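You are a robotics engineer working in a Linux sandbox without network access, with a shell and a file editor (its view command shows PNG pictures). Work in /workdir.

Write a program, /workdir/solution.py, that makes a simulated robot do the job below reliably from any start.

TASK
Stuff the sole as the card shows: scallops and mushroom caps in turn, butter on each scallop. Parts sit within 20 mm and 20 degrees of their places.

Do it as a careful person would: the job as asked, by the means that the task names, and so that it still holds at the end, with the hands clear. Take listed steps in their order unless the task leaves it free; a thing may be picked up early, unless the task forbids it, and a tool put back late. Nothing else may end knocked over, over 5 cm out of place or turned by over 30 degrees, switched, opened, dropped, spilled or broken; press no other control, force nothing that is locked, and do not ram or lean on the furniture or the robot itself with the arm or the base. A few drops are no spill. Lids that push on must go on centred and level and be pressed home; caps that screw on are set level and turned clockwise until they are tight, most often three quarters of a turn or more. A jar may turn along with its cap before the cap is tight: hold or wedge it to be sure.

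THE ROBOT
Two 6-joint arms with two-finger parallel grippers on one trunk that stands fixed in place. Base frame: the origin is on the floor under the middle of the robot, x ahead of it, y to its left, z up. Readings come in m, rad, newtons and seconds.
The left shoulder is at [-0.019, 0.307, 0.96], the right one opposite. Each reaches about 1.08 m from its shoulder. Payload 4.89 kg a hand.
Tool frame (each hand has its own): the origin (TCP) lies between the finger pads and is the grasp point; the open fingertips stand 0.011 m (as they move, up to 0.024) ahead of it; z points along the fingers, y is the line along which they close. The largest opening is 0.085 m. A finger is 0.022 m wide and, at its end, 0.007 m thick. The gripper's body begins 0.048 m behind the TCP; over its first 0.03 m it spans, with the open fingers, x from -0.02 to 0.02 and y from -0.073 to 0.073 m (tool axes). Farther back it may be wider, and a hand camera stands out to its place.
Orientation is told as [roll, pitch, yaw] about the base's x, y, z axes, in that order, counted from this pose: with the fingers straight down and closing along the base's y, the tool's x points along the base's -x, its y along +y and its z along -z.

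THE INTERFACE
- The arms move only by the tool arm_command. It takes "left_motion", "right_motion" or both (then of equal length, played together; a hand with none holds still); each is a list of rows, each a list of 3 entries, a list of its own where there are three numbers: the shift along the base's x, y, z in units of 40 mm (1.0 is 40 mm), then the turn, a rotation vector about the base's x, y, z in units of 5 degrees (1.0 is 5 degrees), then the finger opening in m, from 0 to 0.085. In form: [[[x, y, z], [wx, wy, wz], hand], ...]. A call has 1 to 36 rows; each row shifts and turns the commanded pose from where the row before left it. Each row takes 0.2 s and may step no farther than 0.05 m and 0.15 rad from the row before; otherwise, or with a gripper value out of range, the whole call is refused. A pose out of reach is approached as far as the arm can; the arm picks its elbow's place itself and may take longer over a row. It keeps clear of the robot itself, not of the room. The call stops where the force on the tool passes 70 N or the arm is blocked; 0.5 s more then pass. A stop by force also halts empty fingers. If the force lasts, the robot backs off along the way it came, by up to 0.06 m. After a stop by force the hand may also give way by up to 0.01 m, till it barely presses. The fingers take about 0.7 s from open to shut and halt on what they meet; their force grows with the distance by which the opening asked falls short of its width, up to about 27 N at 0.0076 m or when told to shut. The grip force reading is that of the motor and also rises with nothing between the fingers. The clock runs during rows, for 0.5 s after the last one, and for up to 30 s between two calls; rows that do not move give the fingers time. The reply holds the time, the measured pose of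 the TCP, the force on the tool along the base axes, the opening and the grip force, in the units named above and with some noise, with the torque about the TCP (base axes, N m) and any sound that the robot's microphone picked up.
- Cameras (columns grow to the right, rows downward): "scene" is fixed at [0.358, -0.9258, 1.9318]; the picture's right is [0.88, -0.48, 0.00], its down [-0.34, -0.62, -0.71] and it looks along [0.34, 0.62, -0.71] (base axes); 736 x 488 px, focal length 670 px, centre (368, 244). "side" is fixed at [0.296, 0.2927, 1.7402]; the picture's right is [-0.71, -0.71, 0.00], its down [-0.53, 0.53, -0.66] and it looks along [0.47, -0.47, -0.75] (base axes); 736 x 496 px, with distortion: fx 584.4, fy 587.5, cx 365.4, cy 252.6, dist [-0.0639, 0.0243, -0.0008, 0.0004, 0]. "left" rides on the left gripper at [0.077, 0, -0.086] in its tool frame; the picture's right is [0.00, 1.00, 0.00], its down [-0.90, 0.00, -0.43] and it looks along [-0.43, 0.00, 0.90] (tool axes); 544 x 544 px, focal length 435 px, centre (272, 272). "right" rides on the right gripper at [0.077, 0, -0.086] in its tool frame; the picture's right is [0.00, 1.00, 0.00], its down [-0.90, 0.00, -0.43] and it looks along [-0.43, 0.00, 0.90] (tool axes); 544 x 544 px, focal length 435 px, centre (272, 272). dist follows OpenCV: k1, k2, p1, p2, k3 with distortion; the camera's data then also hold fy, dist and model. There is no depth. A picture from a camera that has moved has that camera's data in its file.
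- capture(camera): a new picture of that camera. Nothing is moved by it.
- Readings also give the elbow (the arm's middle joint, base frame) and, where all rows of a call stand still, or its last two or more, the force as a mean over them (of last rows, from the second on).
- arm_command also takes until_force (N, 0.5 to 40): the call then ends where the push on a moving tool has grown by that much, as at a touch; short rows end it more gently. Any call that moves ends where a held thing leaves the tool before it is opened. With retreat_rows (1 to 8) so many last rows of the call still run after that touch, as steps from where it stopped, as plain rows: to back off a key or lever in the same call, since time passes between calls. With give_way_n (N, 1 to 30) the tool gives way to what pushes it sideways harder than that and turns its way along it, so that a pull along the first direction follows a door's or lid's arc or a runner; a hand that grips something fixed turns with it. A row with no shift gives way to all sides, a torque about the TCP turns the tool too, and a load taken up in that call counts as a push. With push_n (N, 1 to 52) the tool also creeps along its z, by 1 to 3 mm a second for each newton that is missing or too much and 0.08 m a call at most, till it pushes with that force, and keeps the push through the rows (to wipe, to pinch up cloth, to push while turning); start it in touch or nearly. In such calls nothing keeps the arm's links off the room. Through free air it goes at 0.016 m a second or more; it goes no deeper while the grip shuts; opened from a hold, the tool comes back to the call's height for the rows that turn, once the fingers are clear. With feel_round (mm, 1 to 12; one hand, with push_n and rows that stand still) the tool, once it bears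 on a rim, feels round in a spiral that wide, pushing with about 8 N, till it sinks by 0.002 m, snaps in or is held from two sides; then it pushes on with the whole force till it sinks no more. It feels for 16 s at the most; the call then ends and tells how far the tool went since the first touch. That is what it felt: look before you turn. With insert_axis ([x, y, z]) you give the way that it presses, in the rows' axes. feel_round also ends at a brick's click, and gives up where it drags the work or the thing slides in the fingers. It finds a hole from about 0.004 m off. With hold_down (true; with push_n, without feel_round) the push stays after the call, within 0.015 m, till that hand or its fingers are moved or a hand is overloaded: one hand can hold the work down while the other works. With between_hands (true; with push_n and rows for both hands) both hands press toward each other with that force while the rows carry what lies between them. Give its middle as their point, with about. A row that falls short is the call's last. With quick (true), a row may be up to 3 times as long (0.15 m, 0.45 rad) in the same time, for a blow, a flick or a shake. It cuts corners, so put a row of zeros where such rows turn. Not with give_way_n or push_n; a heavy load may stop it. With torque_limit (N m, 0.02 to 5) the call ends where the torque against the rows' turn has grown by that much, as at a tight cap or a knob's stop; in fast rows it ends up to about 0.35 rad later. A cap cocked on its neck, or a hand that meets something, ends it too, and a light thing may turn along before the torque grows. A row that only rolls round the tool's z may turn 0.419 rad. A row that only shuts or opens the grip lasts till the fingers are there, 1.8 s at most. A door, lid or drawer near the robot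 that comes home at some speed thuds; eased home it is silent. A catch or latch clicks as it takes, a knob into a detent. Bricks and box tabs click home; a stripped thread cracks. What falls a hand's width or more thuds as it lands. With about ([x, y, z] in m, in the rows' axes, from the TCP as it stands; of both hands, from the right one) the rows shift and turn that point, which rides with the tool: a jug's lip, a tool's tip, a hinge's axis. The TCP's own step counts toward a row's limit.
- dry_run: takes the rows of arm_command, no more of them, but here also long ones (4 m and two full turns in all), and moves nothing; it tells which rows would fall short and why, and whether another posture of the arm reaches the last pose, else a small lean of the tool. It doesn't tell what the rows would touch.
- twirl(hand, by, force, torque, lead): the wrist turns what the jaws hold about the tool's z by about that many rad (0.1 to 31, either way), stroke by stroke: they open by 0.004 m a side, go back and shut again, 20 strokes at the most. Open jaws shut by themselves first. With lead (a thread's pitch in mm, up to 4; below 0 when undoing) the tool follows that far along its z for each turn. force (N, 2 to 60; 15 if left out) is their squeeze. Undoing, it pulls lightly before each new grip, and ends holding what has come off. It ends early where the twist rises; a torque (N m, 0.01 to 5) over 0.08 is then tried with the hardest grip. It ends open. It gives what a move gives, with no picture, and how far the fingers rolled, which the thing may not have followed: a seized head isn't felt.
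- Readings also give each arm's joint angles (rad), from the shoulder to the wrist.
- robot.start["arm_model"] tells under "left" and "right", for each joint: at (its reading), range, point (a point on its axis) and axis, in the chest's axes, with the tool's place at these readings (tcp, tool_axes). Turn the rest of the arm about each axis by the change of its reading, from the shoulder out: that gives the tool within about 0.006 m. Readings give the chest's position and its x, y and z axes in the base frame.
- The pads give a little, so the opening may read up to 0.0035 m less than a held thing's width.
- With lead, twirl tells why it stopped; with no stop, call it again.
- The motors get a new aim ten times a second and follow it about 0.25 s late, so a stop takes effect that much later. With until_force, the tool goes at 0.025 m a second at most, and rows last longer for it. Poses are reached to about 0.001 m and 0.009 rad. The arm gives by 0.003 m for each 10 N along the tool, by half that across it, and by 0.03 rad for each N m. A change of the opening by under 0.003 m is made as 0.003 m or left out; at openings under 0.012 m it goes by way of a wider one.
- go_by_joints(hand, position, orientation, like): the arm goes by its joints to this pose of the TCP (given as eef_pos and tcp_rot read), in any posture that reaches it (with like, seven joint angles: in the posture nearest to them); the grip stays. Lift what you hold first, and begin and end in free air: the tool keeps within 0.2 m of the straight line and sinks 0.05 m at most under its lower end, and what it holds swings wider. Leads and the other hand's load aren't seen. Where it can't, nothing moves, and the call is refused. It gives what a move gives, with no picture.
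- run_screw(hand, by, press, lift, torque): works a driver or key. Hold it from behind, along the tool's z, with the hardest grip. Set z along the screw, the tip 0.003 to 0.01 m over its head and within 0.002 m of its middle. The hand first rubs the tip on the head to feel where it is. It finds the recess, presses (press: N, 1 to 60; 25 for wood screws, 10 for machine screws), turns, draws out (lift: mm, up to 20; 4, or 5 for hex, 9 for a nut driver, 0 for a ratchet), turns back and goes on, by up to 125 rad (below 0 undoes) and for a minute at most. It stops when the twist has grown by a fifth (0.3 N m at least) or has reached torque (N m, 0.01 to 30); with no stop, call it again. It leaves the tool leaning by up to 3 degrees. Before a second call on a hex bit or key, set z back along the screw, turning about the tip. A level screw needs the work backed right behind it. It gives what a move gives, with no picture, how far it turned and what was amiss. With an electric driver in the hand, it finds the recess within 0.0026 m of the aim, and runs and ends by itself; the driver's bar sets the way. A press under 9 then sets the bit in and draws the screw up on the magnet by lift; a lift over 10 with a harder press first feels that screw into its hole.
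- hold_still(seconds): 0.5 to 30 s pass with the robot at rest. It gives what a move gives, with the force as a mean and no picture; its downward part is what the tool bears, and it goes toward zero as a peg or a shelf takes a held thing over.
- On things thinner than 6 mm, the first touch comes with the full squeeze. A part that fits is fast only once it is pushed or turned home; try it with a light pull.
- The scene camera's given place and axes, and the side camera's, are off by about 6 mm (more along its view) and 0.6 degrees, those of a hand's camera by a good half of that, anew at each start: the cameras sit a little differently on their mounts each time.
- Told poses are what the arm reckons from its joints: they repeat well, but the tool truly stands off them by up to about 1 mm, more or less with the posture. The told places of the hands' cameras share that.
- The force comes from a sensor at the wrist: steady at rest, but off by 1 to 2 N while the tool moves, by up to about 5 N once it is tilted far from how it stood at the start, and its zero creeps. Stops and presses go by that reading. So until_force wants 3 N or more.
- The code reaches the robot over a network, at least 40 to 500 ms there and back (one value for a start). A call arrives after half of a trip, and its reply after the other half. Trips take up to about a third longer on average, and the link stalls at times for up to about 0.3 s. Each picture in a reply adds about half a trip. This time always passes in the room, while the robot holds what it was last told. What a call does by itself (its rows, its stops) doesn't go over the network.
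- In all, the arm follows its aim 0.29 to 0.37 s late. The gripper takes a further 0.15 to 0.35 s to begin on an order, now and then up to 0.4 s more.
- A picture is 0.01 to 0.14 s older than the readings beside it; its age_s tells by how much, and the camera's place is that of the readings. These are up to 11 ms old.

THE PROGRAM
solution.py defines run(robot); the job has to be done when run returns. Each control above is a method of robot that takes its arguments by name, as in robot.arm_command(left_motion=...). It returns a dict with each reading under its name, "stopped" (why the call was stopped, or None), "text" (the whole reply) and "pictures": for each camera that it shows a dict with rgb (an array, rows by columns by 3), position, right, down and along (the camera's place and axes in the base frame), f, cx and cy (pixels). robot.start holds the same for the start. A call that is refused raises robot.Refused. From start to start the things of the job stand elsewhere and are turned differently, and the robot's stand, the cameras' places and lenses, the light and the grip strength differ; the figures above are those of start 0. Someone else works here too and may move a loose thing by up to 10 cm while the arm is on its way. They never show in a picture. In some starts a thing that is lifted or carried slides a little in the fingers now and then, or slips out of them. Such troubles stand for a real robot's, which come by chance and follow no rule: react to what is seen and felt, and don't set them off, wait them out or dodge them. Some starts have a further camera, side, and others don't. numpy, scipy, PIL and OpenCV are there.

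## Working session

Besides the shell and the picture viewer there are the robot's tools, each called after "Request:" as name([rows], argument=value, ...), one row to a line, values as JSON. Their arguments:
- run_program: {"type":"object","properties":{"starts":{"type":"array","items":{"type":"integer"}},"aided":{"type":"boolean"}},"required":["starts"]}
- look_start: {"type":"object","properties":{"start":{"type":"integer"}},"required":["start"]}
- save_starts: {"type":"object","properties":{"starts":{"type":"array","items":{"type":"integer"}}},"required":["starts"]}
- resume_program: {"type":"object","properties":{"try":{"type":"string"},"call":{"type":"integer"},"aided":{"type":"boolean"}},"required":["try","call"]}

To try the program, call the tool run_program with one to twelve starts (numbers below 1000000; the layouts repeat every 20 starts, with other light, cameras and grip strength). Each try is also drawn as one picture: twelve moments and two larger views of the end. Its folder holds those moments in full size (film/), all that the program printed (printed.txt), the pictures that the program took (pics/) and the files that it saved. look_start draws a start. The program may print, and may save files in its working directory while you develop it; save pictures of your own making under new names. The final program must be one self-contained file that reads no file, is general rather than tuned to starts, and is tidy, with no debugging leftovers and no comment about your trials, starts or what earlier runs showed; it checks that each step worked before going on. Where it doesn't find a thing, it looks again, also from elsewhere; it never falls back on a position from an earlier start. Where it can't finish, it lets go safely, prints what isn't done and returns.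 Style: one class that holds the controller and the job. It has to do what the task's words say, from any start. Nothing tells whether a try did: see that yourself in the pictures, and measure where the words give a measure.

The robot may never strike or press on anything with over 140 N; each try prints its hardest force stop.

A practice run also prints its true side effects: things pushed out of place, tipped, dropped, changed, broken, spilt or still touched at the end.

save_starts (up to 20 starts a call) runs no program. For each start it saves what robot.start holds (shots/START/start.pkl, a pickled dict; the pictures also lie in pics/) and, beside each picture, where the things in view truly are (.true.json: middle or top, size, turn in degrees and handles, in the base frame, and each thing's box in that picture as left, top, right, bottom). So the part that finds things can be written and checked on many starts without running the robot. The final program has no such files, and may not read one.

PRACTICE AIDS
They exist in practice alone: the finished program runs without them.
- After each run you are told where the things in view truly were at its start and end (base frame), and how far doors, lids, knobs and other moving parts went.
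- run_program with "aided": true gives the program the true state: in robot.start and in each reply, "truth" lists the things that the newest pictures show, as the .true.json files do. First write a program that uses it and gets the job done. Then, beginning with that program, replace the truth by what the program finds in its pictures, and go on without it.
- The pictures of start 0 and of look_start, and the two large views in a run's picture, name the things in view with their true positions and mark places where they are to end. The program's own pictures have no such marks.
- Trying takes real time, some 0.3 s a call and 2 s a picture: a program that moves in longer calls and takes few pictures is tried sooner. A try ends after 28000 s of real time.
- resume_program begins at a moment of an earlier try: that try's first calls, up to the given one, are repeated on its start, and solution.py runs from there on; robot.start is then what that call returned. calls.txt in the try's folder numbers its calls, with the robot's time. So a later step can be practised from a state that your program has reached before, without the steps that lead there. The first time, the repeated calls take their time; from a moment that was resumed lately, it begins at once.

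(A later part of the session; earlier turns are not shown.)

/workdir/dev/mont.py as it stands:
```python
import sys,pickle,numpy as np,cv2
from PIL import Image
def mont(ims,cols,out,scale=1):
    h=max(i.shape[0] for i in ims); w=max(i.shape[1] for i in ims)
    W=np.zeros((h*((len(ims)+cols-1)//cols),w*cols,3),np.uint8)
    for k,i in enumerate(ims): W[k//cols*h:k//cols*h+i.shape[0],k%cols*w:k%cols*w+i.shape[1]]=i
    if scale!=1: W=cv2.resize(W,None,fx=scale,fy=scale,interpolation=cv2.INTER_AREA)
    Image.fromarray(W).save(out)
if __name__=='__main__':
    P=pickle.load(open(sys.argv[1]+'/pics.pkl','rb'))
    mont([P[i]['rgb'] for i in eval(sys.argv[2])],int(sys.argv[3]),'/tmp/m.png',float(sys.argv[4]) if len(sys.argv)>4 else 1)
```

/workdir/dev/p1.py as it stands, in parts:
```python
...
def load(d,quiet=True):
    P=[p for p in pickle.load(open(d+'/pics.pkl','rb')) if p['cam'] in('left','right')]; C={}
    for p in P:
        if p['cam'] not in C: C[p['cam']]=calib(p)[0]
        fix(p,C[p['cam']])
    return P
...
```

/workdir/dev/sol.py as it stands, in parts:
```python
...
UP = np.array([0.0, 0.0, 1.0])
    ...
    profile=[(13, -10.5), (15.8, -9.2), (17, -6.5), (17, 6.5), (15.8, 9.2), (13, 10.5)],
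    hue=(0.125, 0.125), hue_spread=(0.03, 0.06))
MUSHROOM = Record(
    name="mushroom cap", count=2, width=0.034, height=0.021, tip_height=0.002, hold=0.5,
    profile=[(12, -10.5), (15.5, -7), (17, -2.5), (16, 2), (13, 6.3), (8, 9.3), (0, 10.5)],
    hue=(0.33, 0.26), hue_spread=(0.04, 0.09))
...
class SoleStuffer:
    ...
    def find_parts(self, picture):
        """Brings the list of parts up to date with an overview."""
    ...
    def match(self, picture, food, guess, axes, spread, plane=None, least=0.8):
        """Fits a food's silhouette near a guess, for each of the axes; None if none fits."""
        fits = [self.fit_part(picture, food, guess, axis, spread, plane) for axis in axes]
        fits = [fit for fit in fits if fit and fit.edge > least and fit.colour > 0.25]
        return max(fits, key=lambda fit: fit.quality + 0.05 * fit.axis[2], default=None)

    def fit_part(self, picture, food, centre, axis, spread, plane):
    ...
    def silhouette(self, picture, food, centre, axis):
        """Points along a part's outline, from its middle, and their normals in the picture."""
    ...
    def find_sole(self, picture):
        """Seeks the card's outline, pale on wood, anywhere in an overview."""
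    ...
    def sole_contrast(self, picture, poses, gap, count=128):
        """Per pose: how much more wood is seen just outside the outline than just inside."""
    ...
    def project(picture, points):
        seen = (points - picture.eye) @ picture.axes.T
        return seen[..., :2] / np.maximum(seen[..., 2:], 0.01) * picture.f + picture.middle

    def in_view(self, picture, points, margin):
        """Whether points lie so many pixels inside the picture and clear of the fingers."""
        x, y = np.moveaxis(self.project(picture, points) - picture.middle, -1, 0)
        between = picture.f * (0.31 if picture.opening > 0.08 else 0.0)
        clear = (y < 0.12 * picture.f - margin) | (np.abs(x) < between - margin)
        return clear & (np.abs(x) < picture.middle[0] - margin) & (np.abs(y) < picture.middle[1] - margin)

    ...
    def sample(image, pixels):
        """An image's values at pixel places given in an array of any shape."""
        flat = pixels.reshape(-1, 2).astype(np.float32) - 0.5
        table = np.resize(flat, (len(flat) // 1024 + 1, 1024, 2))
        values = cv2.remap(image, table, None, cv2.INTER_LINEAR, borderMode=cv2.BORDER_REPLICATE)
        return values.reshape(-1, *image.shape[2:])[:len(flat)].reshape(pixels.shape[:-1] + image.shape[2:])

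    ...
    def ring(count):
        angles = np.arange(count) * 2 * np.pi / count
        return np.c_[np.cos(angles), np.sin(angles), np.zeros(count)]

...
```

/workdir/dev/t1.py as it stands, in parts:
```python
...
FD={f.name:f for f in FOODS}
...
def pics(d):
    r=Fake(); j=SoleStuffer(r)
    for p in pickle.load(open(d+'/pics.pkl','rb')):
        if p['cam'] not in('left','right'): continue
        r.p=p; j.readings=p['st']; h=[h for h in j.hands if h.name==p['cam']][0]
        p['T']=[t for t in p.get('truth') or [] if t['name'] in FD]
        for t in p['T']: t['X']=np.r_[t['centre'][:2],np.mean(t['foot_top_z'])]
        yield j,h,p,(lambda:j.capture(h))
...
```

View /tmp/m.png

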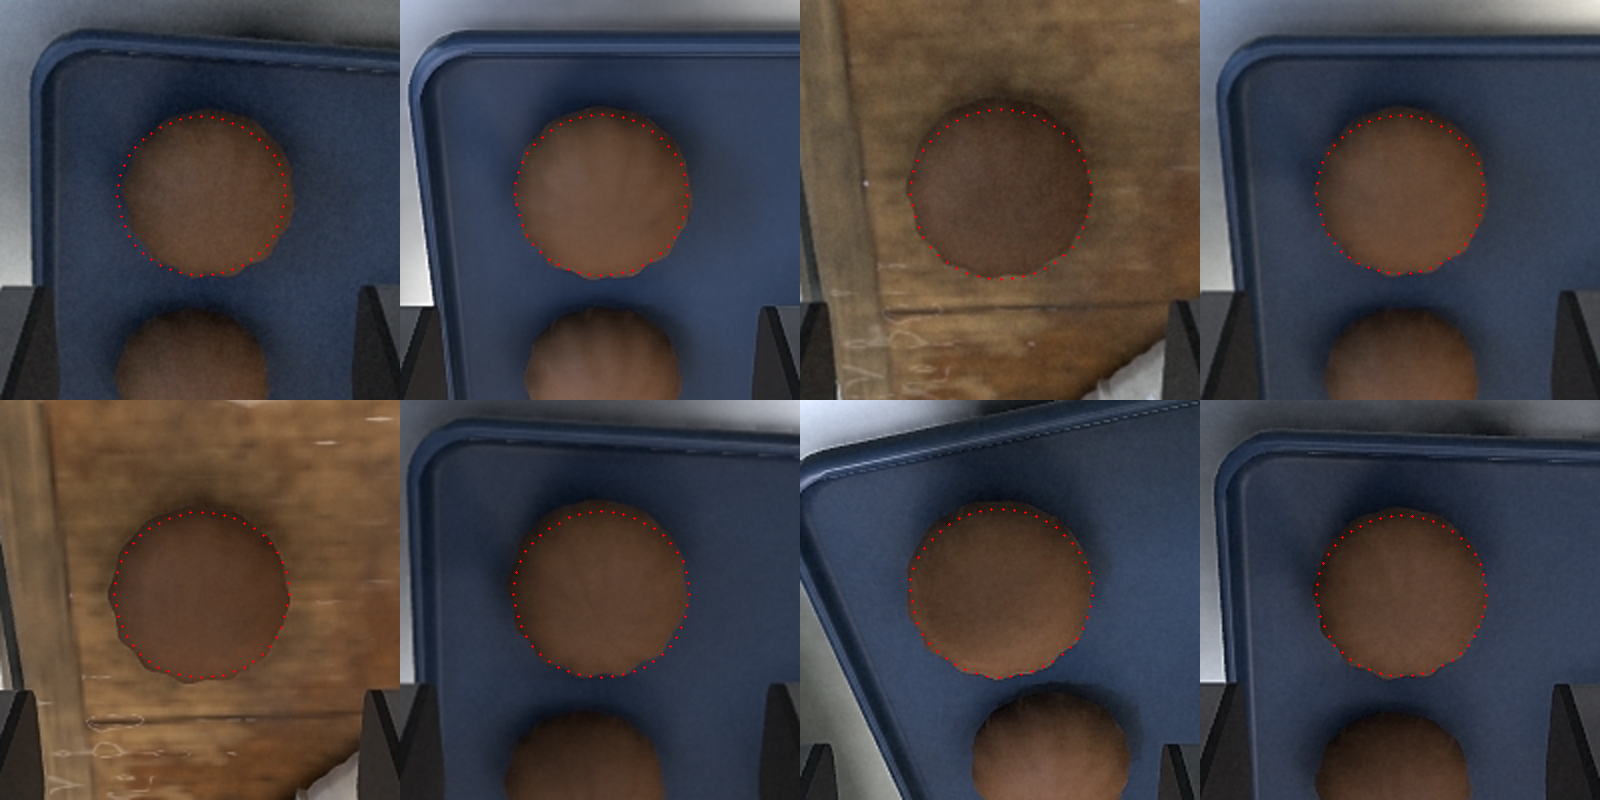

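```bash
cd /workdir/dev && python3 - <<'EOF'
s=open('sol.py').read()
s=s.replace("profile=[(12, -10.5), (15.5, -7), (17, -2.5), (16, 2), (13, 6.3), (8, 9.3), (0, 10.5)],",
"profile=[(12, -10.5), (16, -7), (17, -4), (17, 1), (15, 5.7), (10, 9.2), (0, 10.5)],")
s=s.replace("hue=(0.125, 0.125), hue_spread=(0.03, 0.06))","hue=(0.125, 0.125), hue_spread=(0.035, 0.07))")
s=s.replace("""key=lambda fit: fit.quality + 0.05 * fit.axis[2], default=None)""","""key=lambda fit: fit.quality + fit.edge + 0.15 * fit.axis[2], default=None)""")
open('sol.py','w').write(s)
EOF
time python3 t1.py 2>&1 | tail -40
```

```text
../runs/007_start14 final 1 None
../runs/008_start64 final 1 (array([0., 0., 1.]), array([-0.08,  3.18, -2.41]), np.float32(0.8987325))
../runs/008_start85 final 1 None
../runs/009_start33 tipped0 90 (array([0.1 , 0.99, 0.  ]), array([-0.75, -0.26,  0.91]), np.float32(0.97621745))
../runs/009_start36 hover4 0 (array([0.98, 0.21, 0.  ]), array([ 3.75, -0.22, -3.88]), np.float32(0.8060779))
../runs/009_start36 hover0 0 None
../runs/009_start36 down0 0 None
../runs/009_start36 tipped0 90 (array([-0.1 ,  0.99,  0.  ]), array([-1.41,  0.49,  1.6 ]), np.float32(0.9995163))
('carry', 'b') 45 mean [ 0.46 -0.01 -1.64  0.89  0.6 ] sd [0.92 0.06 2.37] min [0.62 0.36]
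('carry', 'm') 29 mean [ 2.01 -0.   -2.15  0.91  0.66] sd [0.86 0.05 1.38] min [0.71 0.35]
('carry', 's') 43 mean [ 1.   -0.   -1.48  0.84  0.7 ] sd [0.71 0.03 1.28] min [0.67 0.35]
('down', 'b') 10 mean [ 0.03 -0.01 -1.1   0.96  0.57] sd [0.47 0.34 0.61] min [0.81 0.32]
('down', 'm') 7 mean [ 0.87  0.22 -0.25  0.97  0.68] sd [0.92 0.31 0.45] min [0.91 0.55]
('down', 's') 13 mean [ 0.26 -0.02  0.58  0.95  0.68] sd [0.44 0.34 0.32] min [0.86 0.31]
('final', 'b') 34 mean [ 0.69  0.38 -5.3   1.    0.88] sd [1.04 0.95 4.78] min [1.   0.72]
('final', 'm') 21 mean [ 1.3   0.   -0.62  0.96  0.75] sd [1.09 0.83 4.51] min [0.81 0.56]
('hover', 'b') 61 mean [ 0.1  -0.02 -0.41  1.    0.84] sd [0.58 0.61 0.78] min [0.98 0.54]
('hover', 'm') 36 mean [1.31 0.03 0.28 0.99 0.77] sd [0.75 0.59 0.72] min [0.89 0.45]
('hover', 's') 56 mean [0.48 0.02 1.84 1.   0.77] sd [0.75 0.58 0.66] min [0.92 0.36]
('over', 'b') 42 mean [ 0.12 -0.08 -1.31  1.    0.8 ] sd [1.28 1.5  4.65] min [1.   0.28]
('over', 'm') 28 mean [ 0.93  0.29 -2.82  1.    0.81] sd [1.06 1.47 5.02] min [1.   0.46]
('over', 's') 42 mean [0.35 0.13 4.26 1.   0.79] sd [1.18 1.32 4.29] min [1.   0.42]
('placed', 'b') 45 mean [ 0.37  0.04 -1.91  1.    0.84] sd [0.71 0.49 0.87] min [1.  0.7]
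('placed', 'm') 29 mean [ 1.57 -0.09  0.05  0.99  0.73] sd [0.78 0.54 0.74] min [0.94 0.51]
('placed', 's') 42 mean [ 0.69 -0.12  1.16  0.94  0.77] sd [0.82 0.6  1.56] min [0.8  0.49]
('tipped', 'b') 1 mean [ 0.24  0.01 -2.34  1.    0.66] sd [0. 0. 0.] min [1.   0.66]
('tipped', 'm') 1 mean [1.42 0.33 0.73 1.   0.94] sd [0. 0. 0.] min [1.   0.94]
real	0m33.522s
user	0m33.456s
sys	0m0.351s
```

```bash
cd /workdir/dev && sed -i 's/profile=\[(12, -10.5), (16, -7), (17, -4), (17, 1), (15, 5.7), (10, 9.2), (0, 10.5)\]/profile=[(13.5, -10.5), (16.5, -8), (17, -5), (17, 0), (14.7, 5), (9.5, 9), (0, 10.5)]/' sol.py && cat > t2.py <<'EOF'
from t1 import *
ims=[]
for d in ['../runs/009_start36']:
    for j,h,p,cap in pics(d):
        pic=cap()
        if p['tag'] in('hover4','hover0','down0'):
            t=p['T'][int(p['tag'][-1])]; X=t['X']; f=FD[t['name']]
            r=j.fit_part(pic,f,X,UP,.004,None)
            print(p['tag'],t['name'],X,r and (r.edge,r.colour,r.quality),j.sample(pic.hue,j.project(pic,X+j.ring(8)*.008)).mean(0))
            rim,n=j.silhouette(pic,f,X,UP)
            u=j.project(pic,X); x0,y0=int(u[0])-100,int(u[1])-100
            c=cv2.resize(np.asarray(p['rgb'])[max(y0,0):y0+200,x0:x0+200],None,fx=2,fy=2,interpolation=cv2.INTER_CUBIC).copy()
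            for q in j.project(pic,X+rim): cv2.circle(c,(int((q[0]-x0)*2),int((q[1]-max(y0,0))*2)),1,(255,0,0),-1)
            ims.append(c)
mont(ims[:8],4,'/tmp/m.png',.75)
EOF
python3 t2.py
```

```text
hover0 scallop [ 0.61 -0.37  0.88] (np.float32(0.9999984), np.float64(0.5401538175810175), np.float64(1.1232420910140513)) [0.08 0.13]
down0 scallop [ 0.61 -0.37  0.88] (np.float32(0.9740947), np.float64(0.5429879525955119), np.float64(0.9570923358099341)) [0.07 0.12]
hover4 scallop [ 0.7  -0.37  0.88] (np.float32(0.99999994), np.float64(0.5502925631960472), np.float64(1.1389168595540595)) [0.08 0.13]
hover0 scallop [ 0.61 -0.2   0.88] (np.float32(0.91654235), np.float64(0.3581897782213837), np.float64(0.8157681932129666)) [0.06 0.13]
down0 scallop [ 0.61 -0.2   0.88] (np.float32(0.92479295), np.float64(0.4047013377150759), np.float64(0.9014980511367578)) [0.06 0.12]
hover4 scallop [ 0.72 -0.2   0.89] (np.float32(0.90169245), np.float64(0.24533756486810354), np.float64(0.6585667965180788)) [0.08 0.16]
hover0 scallop [ 0.61 -0.08  0.91] (np.float32(0.9999733), np.float64(0.24045697854071044), np.float64(1.0700461626234925)) [0.03 0.1 ]
down0 scallop [ 0.61 -0.08  0.91] (np.float32(0.996393), np.float64(0.24355008313498713), np.float64(1.005960864154821)) [0.03 0.1 ]
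```

View /tmp/m.png

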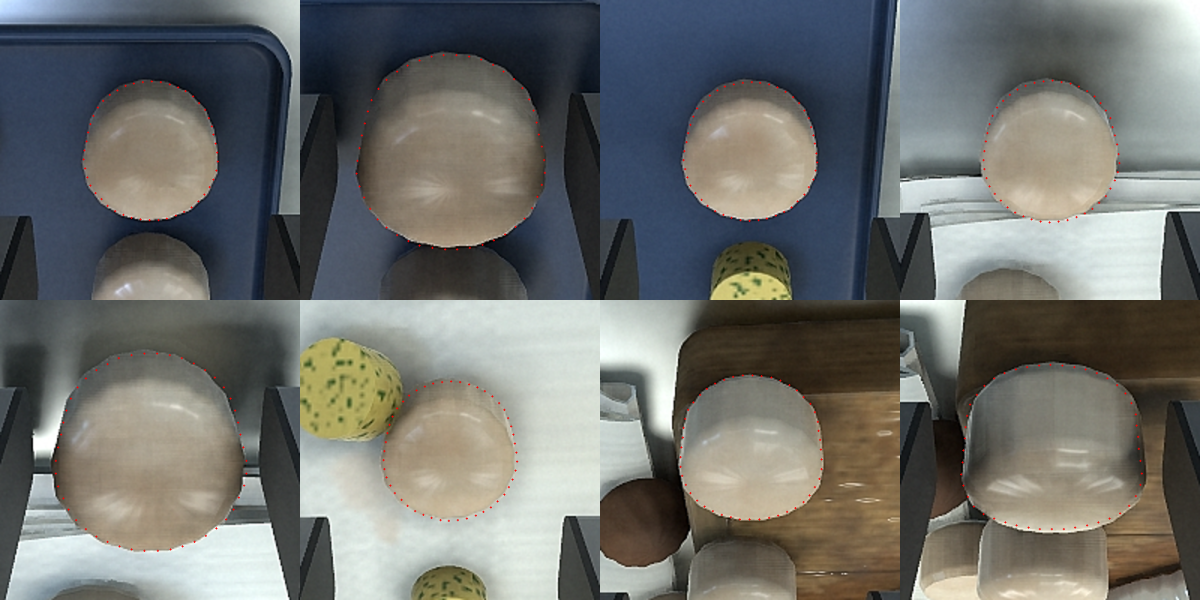

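```bash
cd /workdir/dev && sed -i 's/fit.edge > least and fit.colour > 0.25\]/fit.edge > least and fit.colour > 0.15]/; s/hue=(0.125, 0.125), hue_spread=(0.035, 0.07)/hue=(0.115, 0.125), hue_spread=(0.035, 0.07)/' sol.py && cat > t3.py <<'EOF'
from t1 import *
ims=[]
for d in sorted(glob.glob('../runs/00[789]_*')):
    for j,h,p,cap in pics(d):
        if p['tag'] not in('over','sole','final','search'): continue
        t0=time.process_time(); pic=cap(); t1=time.process_time()
        j.sole=None; j.parts=[]
        ok=j.find_sole(pic); t2=time.process_time()
        j.find_parts(pic); t3=time.process_time()
        so=[t for t in p['truth'] if 'sole' in t['name']]
        msg=''
        if ok and so:
            msg='sole %s %.1f q %.2f rest %s'%(((j.sole[:3]-np.r_[so[0]['centre'][:2],0])*1000).round(1),np.degrees(j.sole[3]),j.sole_contrast(pic,j.sole[None],.004)[0],j.rests and ((j.rests[0][:2]-so[0]['centre'][:2])*1000).round())
        elif ok: msg='FALSE SOLE?'
        out=''
        for q in j.parts:
            ds=[norm(q.centre-t['X']) for t in p['T'] if t['name']==q.food.name]
            dd=min(ds,default=1)
            out+=' %s%s%.0f'%(q.food.name[0] if q.settled else q.food.name[0].upper(),'' if q.axis[2] else '~',dd*1000)
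        nv=sum(bool(j.in_view(pic,t['X'],20)) for t in p['T'])
        print(d[8:],p['tag'],p['cam'][0],'t %.1f %.1f %.1f'%(t1-t0,t2-t1,t3-t2),msg,'|',nv,out)
EOF
time python3 t3.py
```

```text
007_start1 over r t 0.1 0.3 0.9  | 5  s7 s3 M5 m3 b6 B10 b6
007_start1 over l t 0.1 0.3 1.6 sole [-20.8  25.5 911. ] -38.7 q 0.81 rest [-99. -80.] | 0 
007_start1 sole l t 0.0 0.3 1.5 sole [-19.5  27.3 906.4] -39.4 q 0.87 rest [-96. -69.] | 0 
007_start1 final l t 0.0 0.3 1.2 sole [-19.8  27.4 906.6] -38.7 q 0.87 rest [-95. -69.] | 8  S17 M2 M2 B6 B11 B3
007_start14 over r t 0.1 0.3 0.4  | 8  s32 s10 s20 m12 m3 b4 b5 b3
007_start14 over l t 0.1 0.3 1.1 sole [-25.1  25.7 918. ] -38.8 q 0.76 rest [-105.  -71.] | 0 
007_start14 sole l t 0.0 0.3 1.3 sole [-18.7  27.7 908.6] -39.4 q 0.87 rest [-68. -71.] | 0 
007_start14 final l t 0.0 0.3 1.0 sole [-20.8  27.  909.4] -37.9 q 0.82 rest [-70. -89.] | 8  M2 M4 B5 B8 B20
007_start15 over r t 0.0 0.3 0.5  | 8  s5 s12 s15 m9 m4 b8 b3 b4
007_start15 over l t 0.0 0.3 1.5 sole [-17.1  24.9 902. ] -38.9 q 0.79 rest [-101.  -80.] | 0 
007_start15 sole l t 0.0 0.3 1.6 sole [-19.   25.2 905.6] -39.6 q 0.81 rest [-97. -70.] | 0  S~338
007_start15 final l t 0.0 0.3 1.6 sole [-19.6  24.4 906.2] -38.9 q 0.81 rest [-97. -71.] | 8  M3 M12 B5 B9 B1 S~95
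007_start6 over r t 0.0 0.3 0.5  | 8  s11 s11 s11 m6 m5 b8 b2 b8
007_start6 over l t 0.0 0.3 1.3 sole [-16.4  27.9 907.2] -39.2 q 0.90 rest [-90. -70.] | 0 
007_start6 sole l t 0.0 0.3 1.7 sole [-17.1  27.8 907.6] -39.2 q 0.83 rest [-95. -69.] | 0 
007_start6 final l t 0.0 0.3 1.3 sole [-18.2  27.4 908.6] -39.0 q 0.84 rest [-95. -70.] | 8  M2 M10 B5 B7 B9
008_start107 over r t 0.1 0.3 0.5  | 8  s2 s2 s4 M6 m8 b44 b10 b5
008_start107 over l t 0.1 0.3 1.6 sole [-18.9  25.1 908.6] -39.0 q 0.86 rest [-97. -83.] | 0  S~342
008_start107 sole l t 0.0 0.3 1.8 sole [-18.7  24.8 907.2] -39.9 q 0.89 rest [-108.  -39.] | 0 
008_start107 final l t 0.1 0.3 1.6 sole [-19.2  26.2 906.4] -39.3 q 0.86 rest [-109.  -37.] | 8  M4 M2 B6 B9 B3
008_start128 over r t 0.1 0.3 1.5  | 6  s3 s5 M4 m7 b11 b14
008_start128 over l t 0.1 0.3 1.8 sole [-19.3  23.7 911. ] -38.8 q 0.74 rest [-92. -86.] | 0 
008_start128 sole l t 0.0 0.3 1.8 sole [-19.3  26.6 906.8] -39.7 q 0.84 rest [-98. -70.] | 0 
008_start128 final l t 0.0 0.3 1.2 sole [-19.2  26.4 907. ] -38.9 q 0.83 rest [-93. -76.] | 8  S11 M3 M3 B4 B5 B9
008_start149 over r t 0.1 0.3 0.4  | 7  s5 s5 s0 m7 m4 b2 b10 b2
008_start149 over l t 0.0 0.2 1.4 sole [-17.4  25.2 904.4] -39.9 q 0.86 rest [-97. -69.] | 0 
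008_start149 sole l t 0.1 0.3 1.6 sole [-18.   24.9 905.8] -39.7 q 0.77 rest [-108.  -40.] | 0 
008_start149 final l t 0.0 0.3 1.9 sole [-18.3  24.5 906.4] -39.8 q 0.78 rest [-95. -57.] | 6  S9 S48 M2 M2 B10
008_start170 over r t 0.0 0.3 0.5  | 8  s5 s5 s5 m8 m11 b2 b4 b5
008_start170 over l t 0.0 0.3 1.2 sole [-17.8  25.6 906.4] -39.5 q 0.95 rest [-93. -72.] | 0 
008_start170 sole l t 0.0 0.3 1.3 sole [-17.9  25.1 907. ] -39.5 q 0.88 rest [-95. -56.] | 0 
008_start170 final l t 0.0 0.3 1.2 sole [-17.8  26.4 907.6] -39.5 q 0.88 rest [-94. -56.] | 8  M2 M10 B5 B1 B1
008_start22 over r t 0.0 0.3 0.6  | 7  s5 s5 s5 m2 m4 b5 b3 B~72
008_start22 over l t 0.0 0.3 1.8 sole [-20.4  25.6 906. ] -39.6 q 0.97 rest [-99. -57.] | 0 
008_start22 sole l t 0.0 0.3 1.7 sole [-20.1  26.4 907.4] -39.8 q 0.90 rest [-111.  -40.] | 0 
008_start22 final l t 0.0 0.3 1.2 sole [-20.9  26.6 908.2] -39.9 q 0.89 rest [-112.  -35.] | 8  M3 M6 B3 B10 B2
008_start43 over r t 0.0 0.3 0.4  | 8  s6 s7 s7 m4 m3 b4 b4 b6
008_start43 over l t 0.0 0.3 1.6 sole [-18.6  24.1 909.4] -39.9 q 0.89 rest [-93. -74.] | 0 
008_start43 sole l t 0.0 0.3 1.6 sole [-20.5  26.4 907.6] -40.1 q 0.88 rest [-111.  -40.] | 0 
008_start43 final l t 0.0 0.3 1.2 sole [-21.6  26.5 907.6] -39.5 q 0.87 rest [-112.  -39.] | 8  S16 M3 M15 B7 B12 B5
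008_start64 over r t 0.1 0.3 0.5  | 8  s6 s5 S6 M4 M3 B6 b46 b6
008_start64 over l t 0.0 0.3 1.7 sole [-20.7  27.  909. ] -39.1 q 0.82 rest [-98. -81.] | 0 
008_start64 sole l t 0.1 0.3 1.4 sole [-19.6  29.9 905.6] -39.3 q 0.85 rest [-95. -71.] | 0 
008_start64 final l t 0.0 0.3 1.3 sole [-20.7  29.3 905.6] -38.0 q 0.84 rest [-96. -70.] | 8  S3 M5 M3 B4 B11 B3
008_start85 over r t 0.1 0.3 0.6  | 8  s12 s13 s11 m12 m3 b4 b4 b9
008_start85 over l t 0.1 0.3 1.5 sole [-19.   23.2 909.6] -38.9 q 0.75 rest [-102.  -87.] | 0 
008_start85 sole l t 0.0 0.3 1.5 sole [-18.6  23.5 905.2] -39.8 q 0.71 rest [-96. -71.] | 0 
008_start85 final l t 0.0 0.3 1.9 sole [-19.4  24.  904.8] -39.3 q 0.70 rest [-81. -85.] | 8  M15 B6 B12 B1 M~76
009_start33 over r t 0.0 0.3 0.5  | 8  s11 s6 s5 m7 m7 b4 b4 b2
009_start33 search r t 0.0 0.3 1.0  | 6  S13 S22 S40 M2 M8 B4 b8
009_start33 search r t 0.0 0.3 1.2 sole [-22.  26. 913.] -40.1 q 0.52 rest [-81. -80.] | 6  S20 S35 S10 M2 m14 B5 B3
009_start33 search r t 0.0 0.3 1.4 sole [-19.9  26.8 911.2] -38.8 q 0.76 rest [-99. -80.] | 2  S9 S15 S9
009_start33 search r t 0.0 0.3 0.9  | 3  M2 M2 B4 b10
009_start33 search r t 0.0 0.3 1.3  | 6  S5 S4 S6 M2 M3 B1 B43
009_start33 search r t 0.0 0.3 1.8 sole [-20.2  26.9 911.8] -38.9 q 0.72 rest [-93. -66.] | 5  S4 S32 S62 M3 B32
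009_start33 search r t 0.1 0.3 1.2  | 4  s8 M2 M4 B2 b6
009_start33 search r t 0.0 0.3 2.0  | 5  S6 S3 M3 M3 B1 B24
009_start33 search r t 0.0 0.3 2.3 sole [-20.1  26.8 911.6] -38.9 q 0.72 rest [-99. -66.] | 4  S5 S2 M3 B37
009_start36 over r t 0.1 0.3 0.4  | 7  s6 s5 s2 m3 m7 b42 b8 b59
009_start36 search r t 0.0 0.3 0.4  | 8  S9 S36 S16 M3 M3 B2 B6 B5
009_start36 search r t 0.0 0.3 1.1  | 7  S4 S4 S8 M5 M5 B2 B14
009_start36 search r t 0.0 0.3 0.8 sole [-20.3  25.7 909.4] -39.1 q 0.93 rest [-100.  -64.] | 0 
009_start36 search r t 0.0 0.3 1.1  | 5  S4 M3 M17 B3 B7
009_start36 search r t 0.0 0.3 1.3  | 7  S5 S5 S11 M3 B6 B16 M~5
009_start36 search r t 0.0 0.3 1.1 sole [-19.8  26.  908.4] -39.0 q 0.92 rest [-99. -65.] | 3  S1 S2 M~45
009_start36 search r t 0.0 0.3 0.8  | 6  S3 S110 S67 M3 M18 B2 B5
009_start36 search r t 0.1 0.3 1.0  | 6  S2 S40 S8 M3 M4 B1 B20
009_start36 search r t 0.0 0.3 1.0 sole [-19.9  24.2 911.4] -39.1 q 0.91 rest [-100.  -65.] | 2  S2 M~44
real	1m46.732s
user	1m46.513s
sys	0m0.548s
```

```bash
cd /workdir/dev && grep -n "PL\|place" a1.py | head -12; cat > t2.py <<'EOF'
from t1 import *
ims=[]
for d in sorted(glob.glob('../runs/00[789]_*')):
    for j,h,p,cap in pics(d):
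        if p['tag'] not in('over','sole','final','search'): continue
        if p['tag']=='over' and p['cam']=='left' and '107' not in d: cap(); continue
        if p['tag']=='sole' and '15' not in d: continue
        pic=cap()
        j.sole=None; j.parts=[]
        j.find_parts(pic)
        for q in j.parts:
            dd=min([norm(q.centre-t['X']) for t in p['T'] if t['name']==q.food.name],default=1)
            if dd>.03:
                rim,n=j.silhouette(pic,q.food,q.centre,q.axis); X=q.centre
                u=j.project(pic,X); x0,y0=int(u[0])-40,int(u[1])-40
                im=np.pad(np.asarray(p['rgb']),((60,60),(60,60),(0,0)))
                c=cv2.resize(im[y0+60:y0+140,x0+60:x0+140],None,fx=2.5,fy=2.5,interpolation=cv2.INTER_CUBIC).copy()
                for w in j.project(pic,X+rim)[::2]: cv2.circle(c,(int((w[0]-x0)*2.5),int((w[1]-y0)*2.5)),1,(255,0,0),-1)
                r=j.fit_part(pic,q.food,X,q.axis,.0015,None)
                cv2.putText(c,'%s z%.0f %s'%(q.food.name[0],X[2]*1000,r and '%.2f %.2f %.2f'%(r.edge,r.colour,r.quality)),(2,12),0,.42,(255,255,0),1)
                ims.append(c)
mont(ims[:28],7,'/tmp/m.png')
EOF
python3 t2.py
```

```text
85:        s.fingers(h,w+.005); s.go(h,[(s.cmd[h][0]+UP*.025,.01),(q,.02)],rest=1); s.held=None; s.cap(h,'placed%d'%i)
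86:        s.log('  placed',bool(stop),round(z*1000,1),r2,before,s.parts[i]['centre'],((s.foot(i)-goal)*1000).round(1),s.parts[i]['tilt'])
```

View /tmp/m.png

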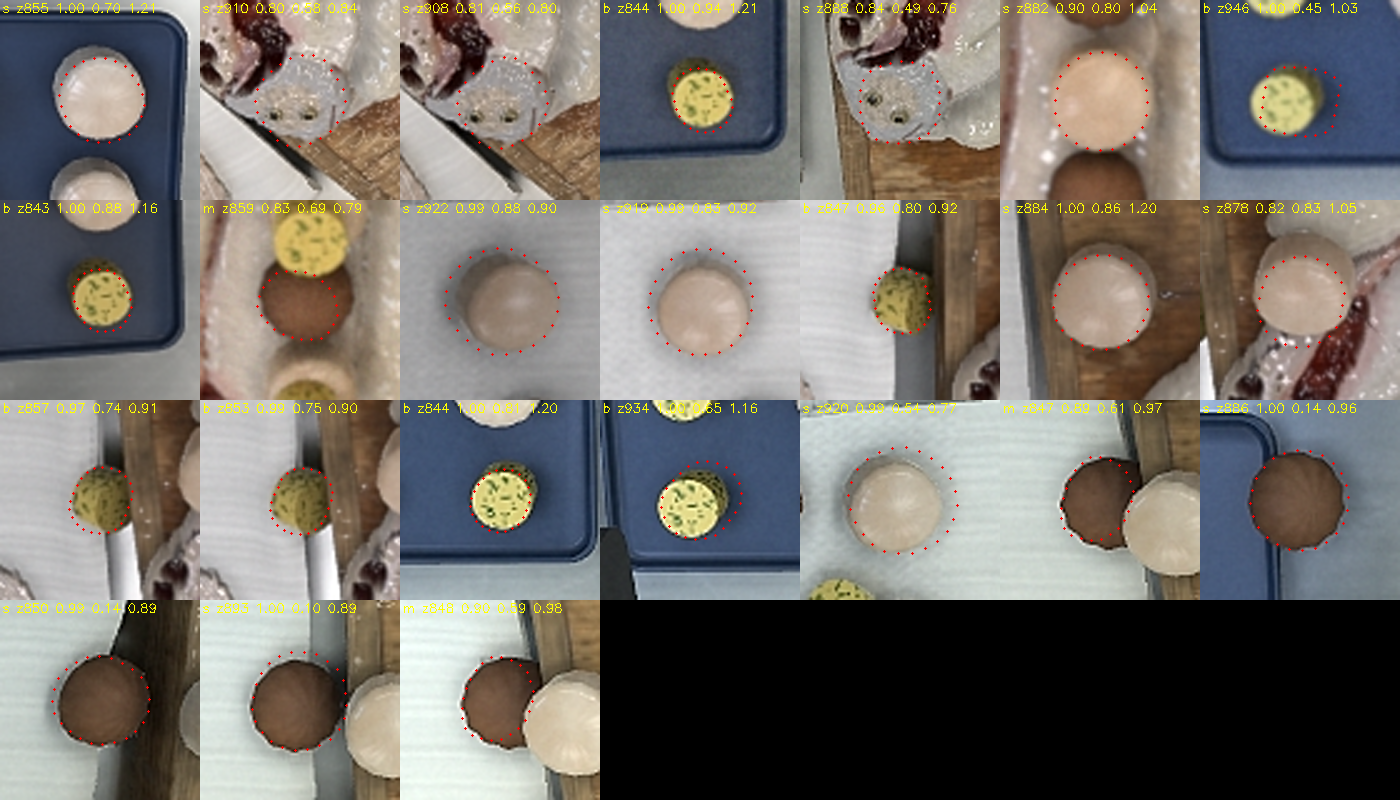

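```bash
cd /workdir/dev && grep -n "goal" a1.py | head -8; grep -h placed ../runs/008_start22/log.txt ../runs/008_start43/log.txt | cut -c1-200; python3 - <<'EOF'
import json,glob
f=sorted(glob.glob('../shots/2/pics/*scene*.true.json'))[0]
d=json.load(open(f))
for t in (d if isinstance(d,list) else d.get('things',d)): print(str(t)[:230])
EOF
```

```text
61:    def transfer(s,i,goal,plan):
75:        r0=rel(); R2=ori(yb,t); q=s.tcp(goal,R2,.055,w); a=s.tcp(f,R,.04,w)
82:        stop=s.go(h,[(s.tcp(goal,R2,gap+.012,w),.015)])
83:        stop=s.go(h,[(s.tcp(goal,R2,gap+.005,w),.002),(s.tcp(goal,R2,gap-(.0005 if k=='b' else .007),w),.0008)],until_force=3)
84:        z=s.cmd[h][0][2]-s.tcp(goal,R2,gap,w)[2]; r2=rel(); before=s.parts[i]['centre']
86:        s.log('  placed',bool(stop),round(z*1000,1),r2,before,s.parts[i]['centre'],((s.foot(i)-goal)*1000).round(1),s.parts[i]['tilt'])
104:                goal=mid+u*n*.0385-v*.003 if k!='b' else s.foot(at[n])+UP*.021
107:                p=s.plan(('right','left'),s.foot(i),goal,yb)
26 42.6   placed True 0.7 ([-0.8, 0.7, 14.6], 1, 0.034, 1.6) [0.777, 0.007, 0.924] [0.777, 0.007, 0.924] [ 1.1 -0.   1. ] 1
47 78.5   placed True 1.4 ([-0.8, -0.0, 10.3], 2, 0.0337, 0.8) [0.748, 0.032, 0.928] [0.749, 0.033, 0.924] [1.5 1.1 1. ] 1
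65 109.1   placed True 1.4 ([-0.9, 0.1, 14.3], 1, 0.0337, 1.9) [0.718, 0.057, 0.925] [0.718, 0.057, 0.924] [-0.1  0.3  1. ] 1
86 146.3   placed True 0.3 ([-1.8, 0.3, 14.2], 3, 0.0337, 1.6) [0.688, 0.082, 0.923] [0.688, 0.083, 0.923] [0.3 1.4 0. ] 3
104 178.3   placed True -0.9 ([-2.2, 0.5, 15.0], 1, 0.034, 1.8) [0.66, 0.107, 0.922] [0.659, 0.108, 0.922] [-0.3  1.6 -2. ] 4
122 209.6   placed False -0.5 ([-2.0, 0.1, 18.7], 1, 0.0238, 0.4) [0.778, 0.007, 0.942] [0.778, 0.007, 0.942] [1. 0. 0.] 1
143 244.6   placed False -0.5 ([-1.3, -0.1, 20.1], 1, 0.0238, 1.3) [0.719, 0.058, 0.941] [0.719, 0.058, 0.942] [1. 0. 0.] 1
161 275.4   placed False -0.5 ([-0.7, 0.3, 18.2], 3, 0.0238, 1.0) [0.66, 0.109, 0.939] [0.659, 0.109, 0.94] [0. 1. 0.] 4
25 40.8   placed True 0.1 ([0.9, 1.0, 13.0], 1, 0.0339, 1.4) [0.777, 0.157, 0.925] [0.777, 0.158, 0.924] [1.1 2.  1. ] 1
46 77.3   placed True 1.1 ([2.1, 0.8, 14.4], 1, 0.0336, 1.5) [0.748, 0.183, 0.924] [0.748, 0.183, 0.924] [0.5 2.1 1. ] 1
64 108.5   placed True 0.4 ([2.6, 1.1, 14.3], 1, 0.0339, 1.4) [0.718, 0.208, 0.924] [0.718, 0.208, 0.924] [0.9 2.3 1. ] 1
88 151.4   placed True -1.9 ([-0.7, 1.0, 12.0], 4, 0.0333, 1.1) [0.687, 0.232, 0.924] [0.687, 0.232, 0.923] [-0.7  1.4 -1. ] 3
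106 183.6   placed True -0.7 ([-0.6, -0.0, 17.3], 1, 0.0336, 2.4) [0.659, 0.259, 0.921] [0.658, 0.259, 0.921] [-1.3  2.6 -2. ] 2
125 215.8   placed False -0.5 ([-1.2, 0.5, 21.0], 2, 0.0237, 0.9) [0.777, 0.158, 0.941] [0.777, 0.158, 0.942] [0. 1. 0.] 1
143 245.8   placed False -0.5 ([-2.1, 0.2, 19.9], 1, 0.0237, 0.3) [0.719, 0.208, 0.942] [0.719, 0.208, 0.942] [1. 0. 0.] 1
164 281.8   placed False -0.5 ([-1.9, 0.3, 18.7], 1, 0.0231, 1.1) [0.658, 0.26, 0.939] [0.657, 0.26, 0.939] [-1.  1.  0.] 2
{'name': 'scallop', 'centre': [0.609, -0.37, 0.884], 'size': [0.034, 0.034, 0.021], 'yaw': -89.0, 'tilt': 0, 'foot_top_z': [0.874, 0.895], 'box': [334, 389, 354, 410]}
{'name': 'mushroom cap', 'centre': [0.61, -0.432, 0.884], 'size': [0.034, 0.034, 0.021], 'yaw': -89.0, 'tilt': 0, 'foot_top_z': [0.874, 0.895], 'box': [349, 419, 368, 439]}
{'name': 'scallop', 'centre': [0.657, -0.369, 0.884], 'size': [0.034, 0.034, 0.021], 'yaw': -89.0, 'tilt': 0, 'foot_top_z': [0.874, 0.895], 'box': [358, 379, 377, 399]}
{'name': 'mushroom cap', 'centre': [0.658, -0.431, 0.884], 'size': [0.034, 0.034, 0.021], 'yaw': -89.0, 'tilt': 0, 'foot_top_z': [0.874, 0.895], 'box': [373, 408, 392, 428]}
{'name': 'scallop', 'centre': [0.705, -0.369, 0.884], 'size': [0.034, 0.034, 0.021], 'yaw': -89.0, 'tilt': 0, 'foot_top_z': [0.874, 0.895], 'box': [381, 369, 400, 389]}
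{'name': 'butter round', 'centre': [0.706, -0.431, 0.881], 'size': [0.024, 0.024, 0.015], 'yaw': -89.0, 'tilt': 0, 'foot_top_z': [0.874, 0.889], 'box': [399, 399, 413, 415]}
{'name': 'butter round', 'centre': [0.753, -0.368, 0.881], 'size': [0.024, 0.024, 0.015], 'yaw': -89.0, 'tilt': 0, 'foot_top_z': [0.874, 0.889], 'box': [407, 362, 419, 377]}
{'name': 'butter round', 'centre': [0.754, -0.43, 0.881], 'size': [0.024, 0.024, 0.015], 'yaw': -89.0, 'tilt': 0, 'foot_top_z': [0.874, 0.889], 'box': [422, 388, 436, 404]}
{'name': 'stuffing tray', 'centre': [0.682, -0.4, 0.874], 'size': [0.136, 0.206, 0.009], 'yaw': -89.0, 'tilt': 0, 'foot_top_z': [0.87, 0.879], 'box': [323, 351, 451, 454]}
{'name': 'oven dish', 'centre': [0.77, -0.6, 0.895], 'size': [0.4, 0.22, 0.05], 'yaw': 0.0, 'tilt': 0, 'foot_top_z': [0.87, 0.92], 'handles': [[0.578, -0.6, 0.916], [0.962, -0.6, 0.916]], 'box': [370, 379, 606, 488]}
```

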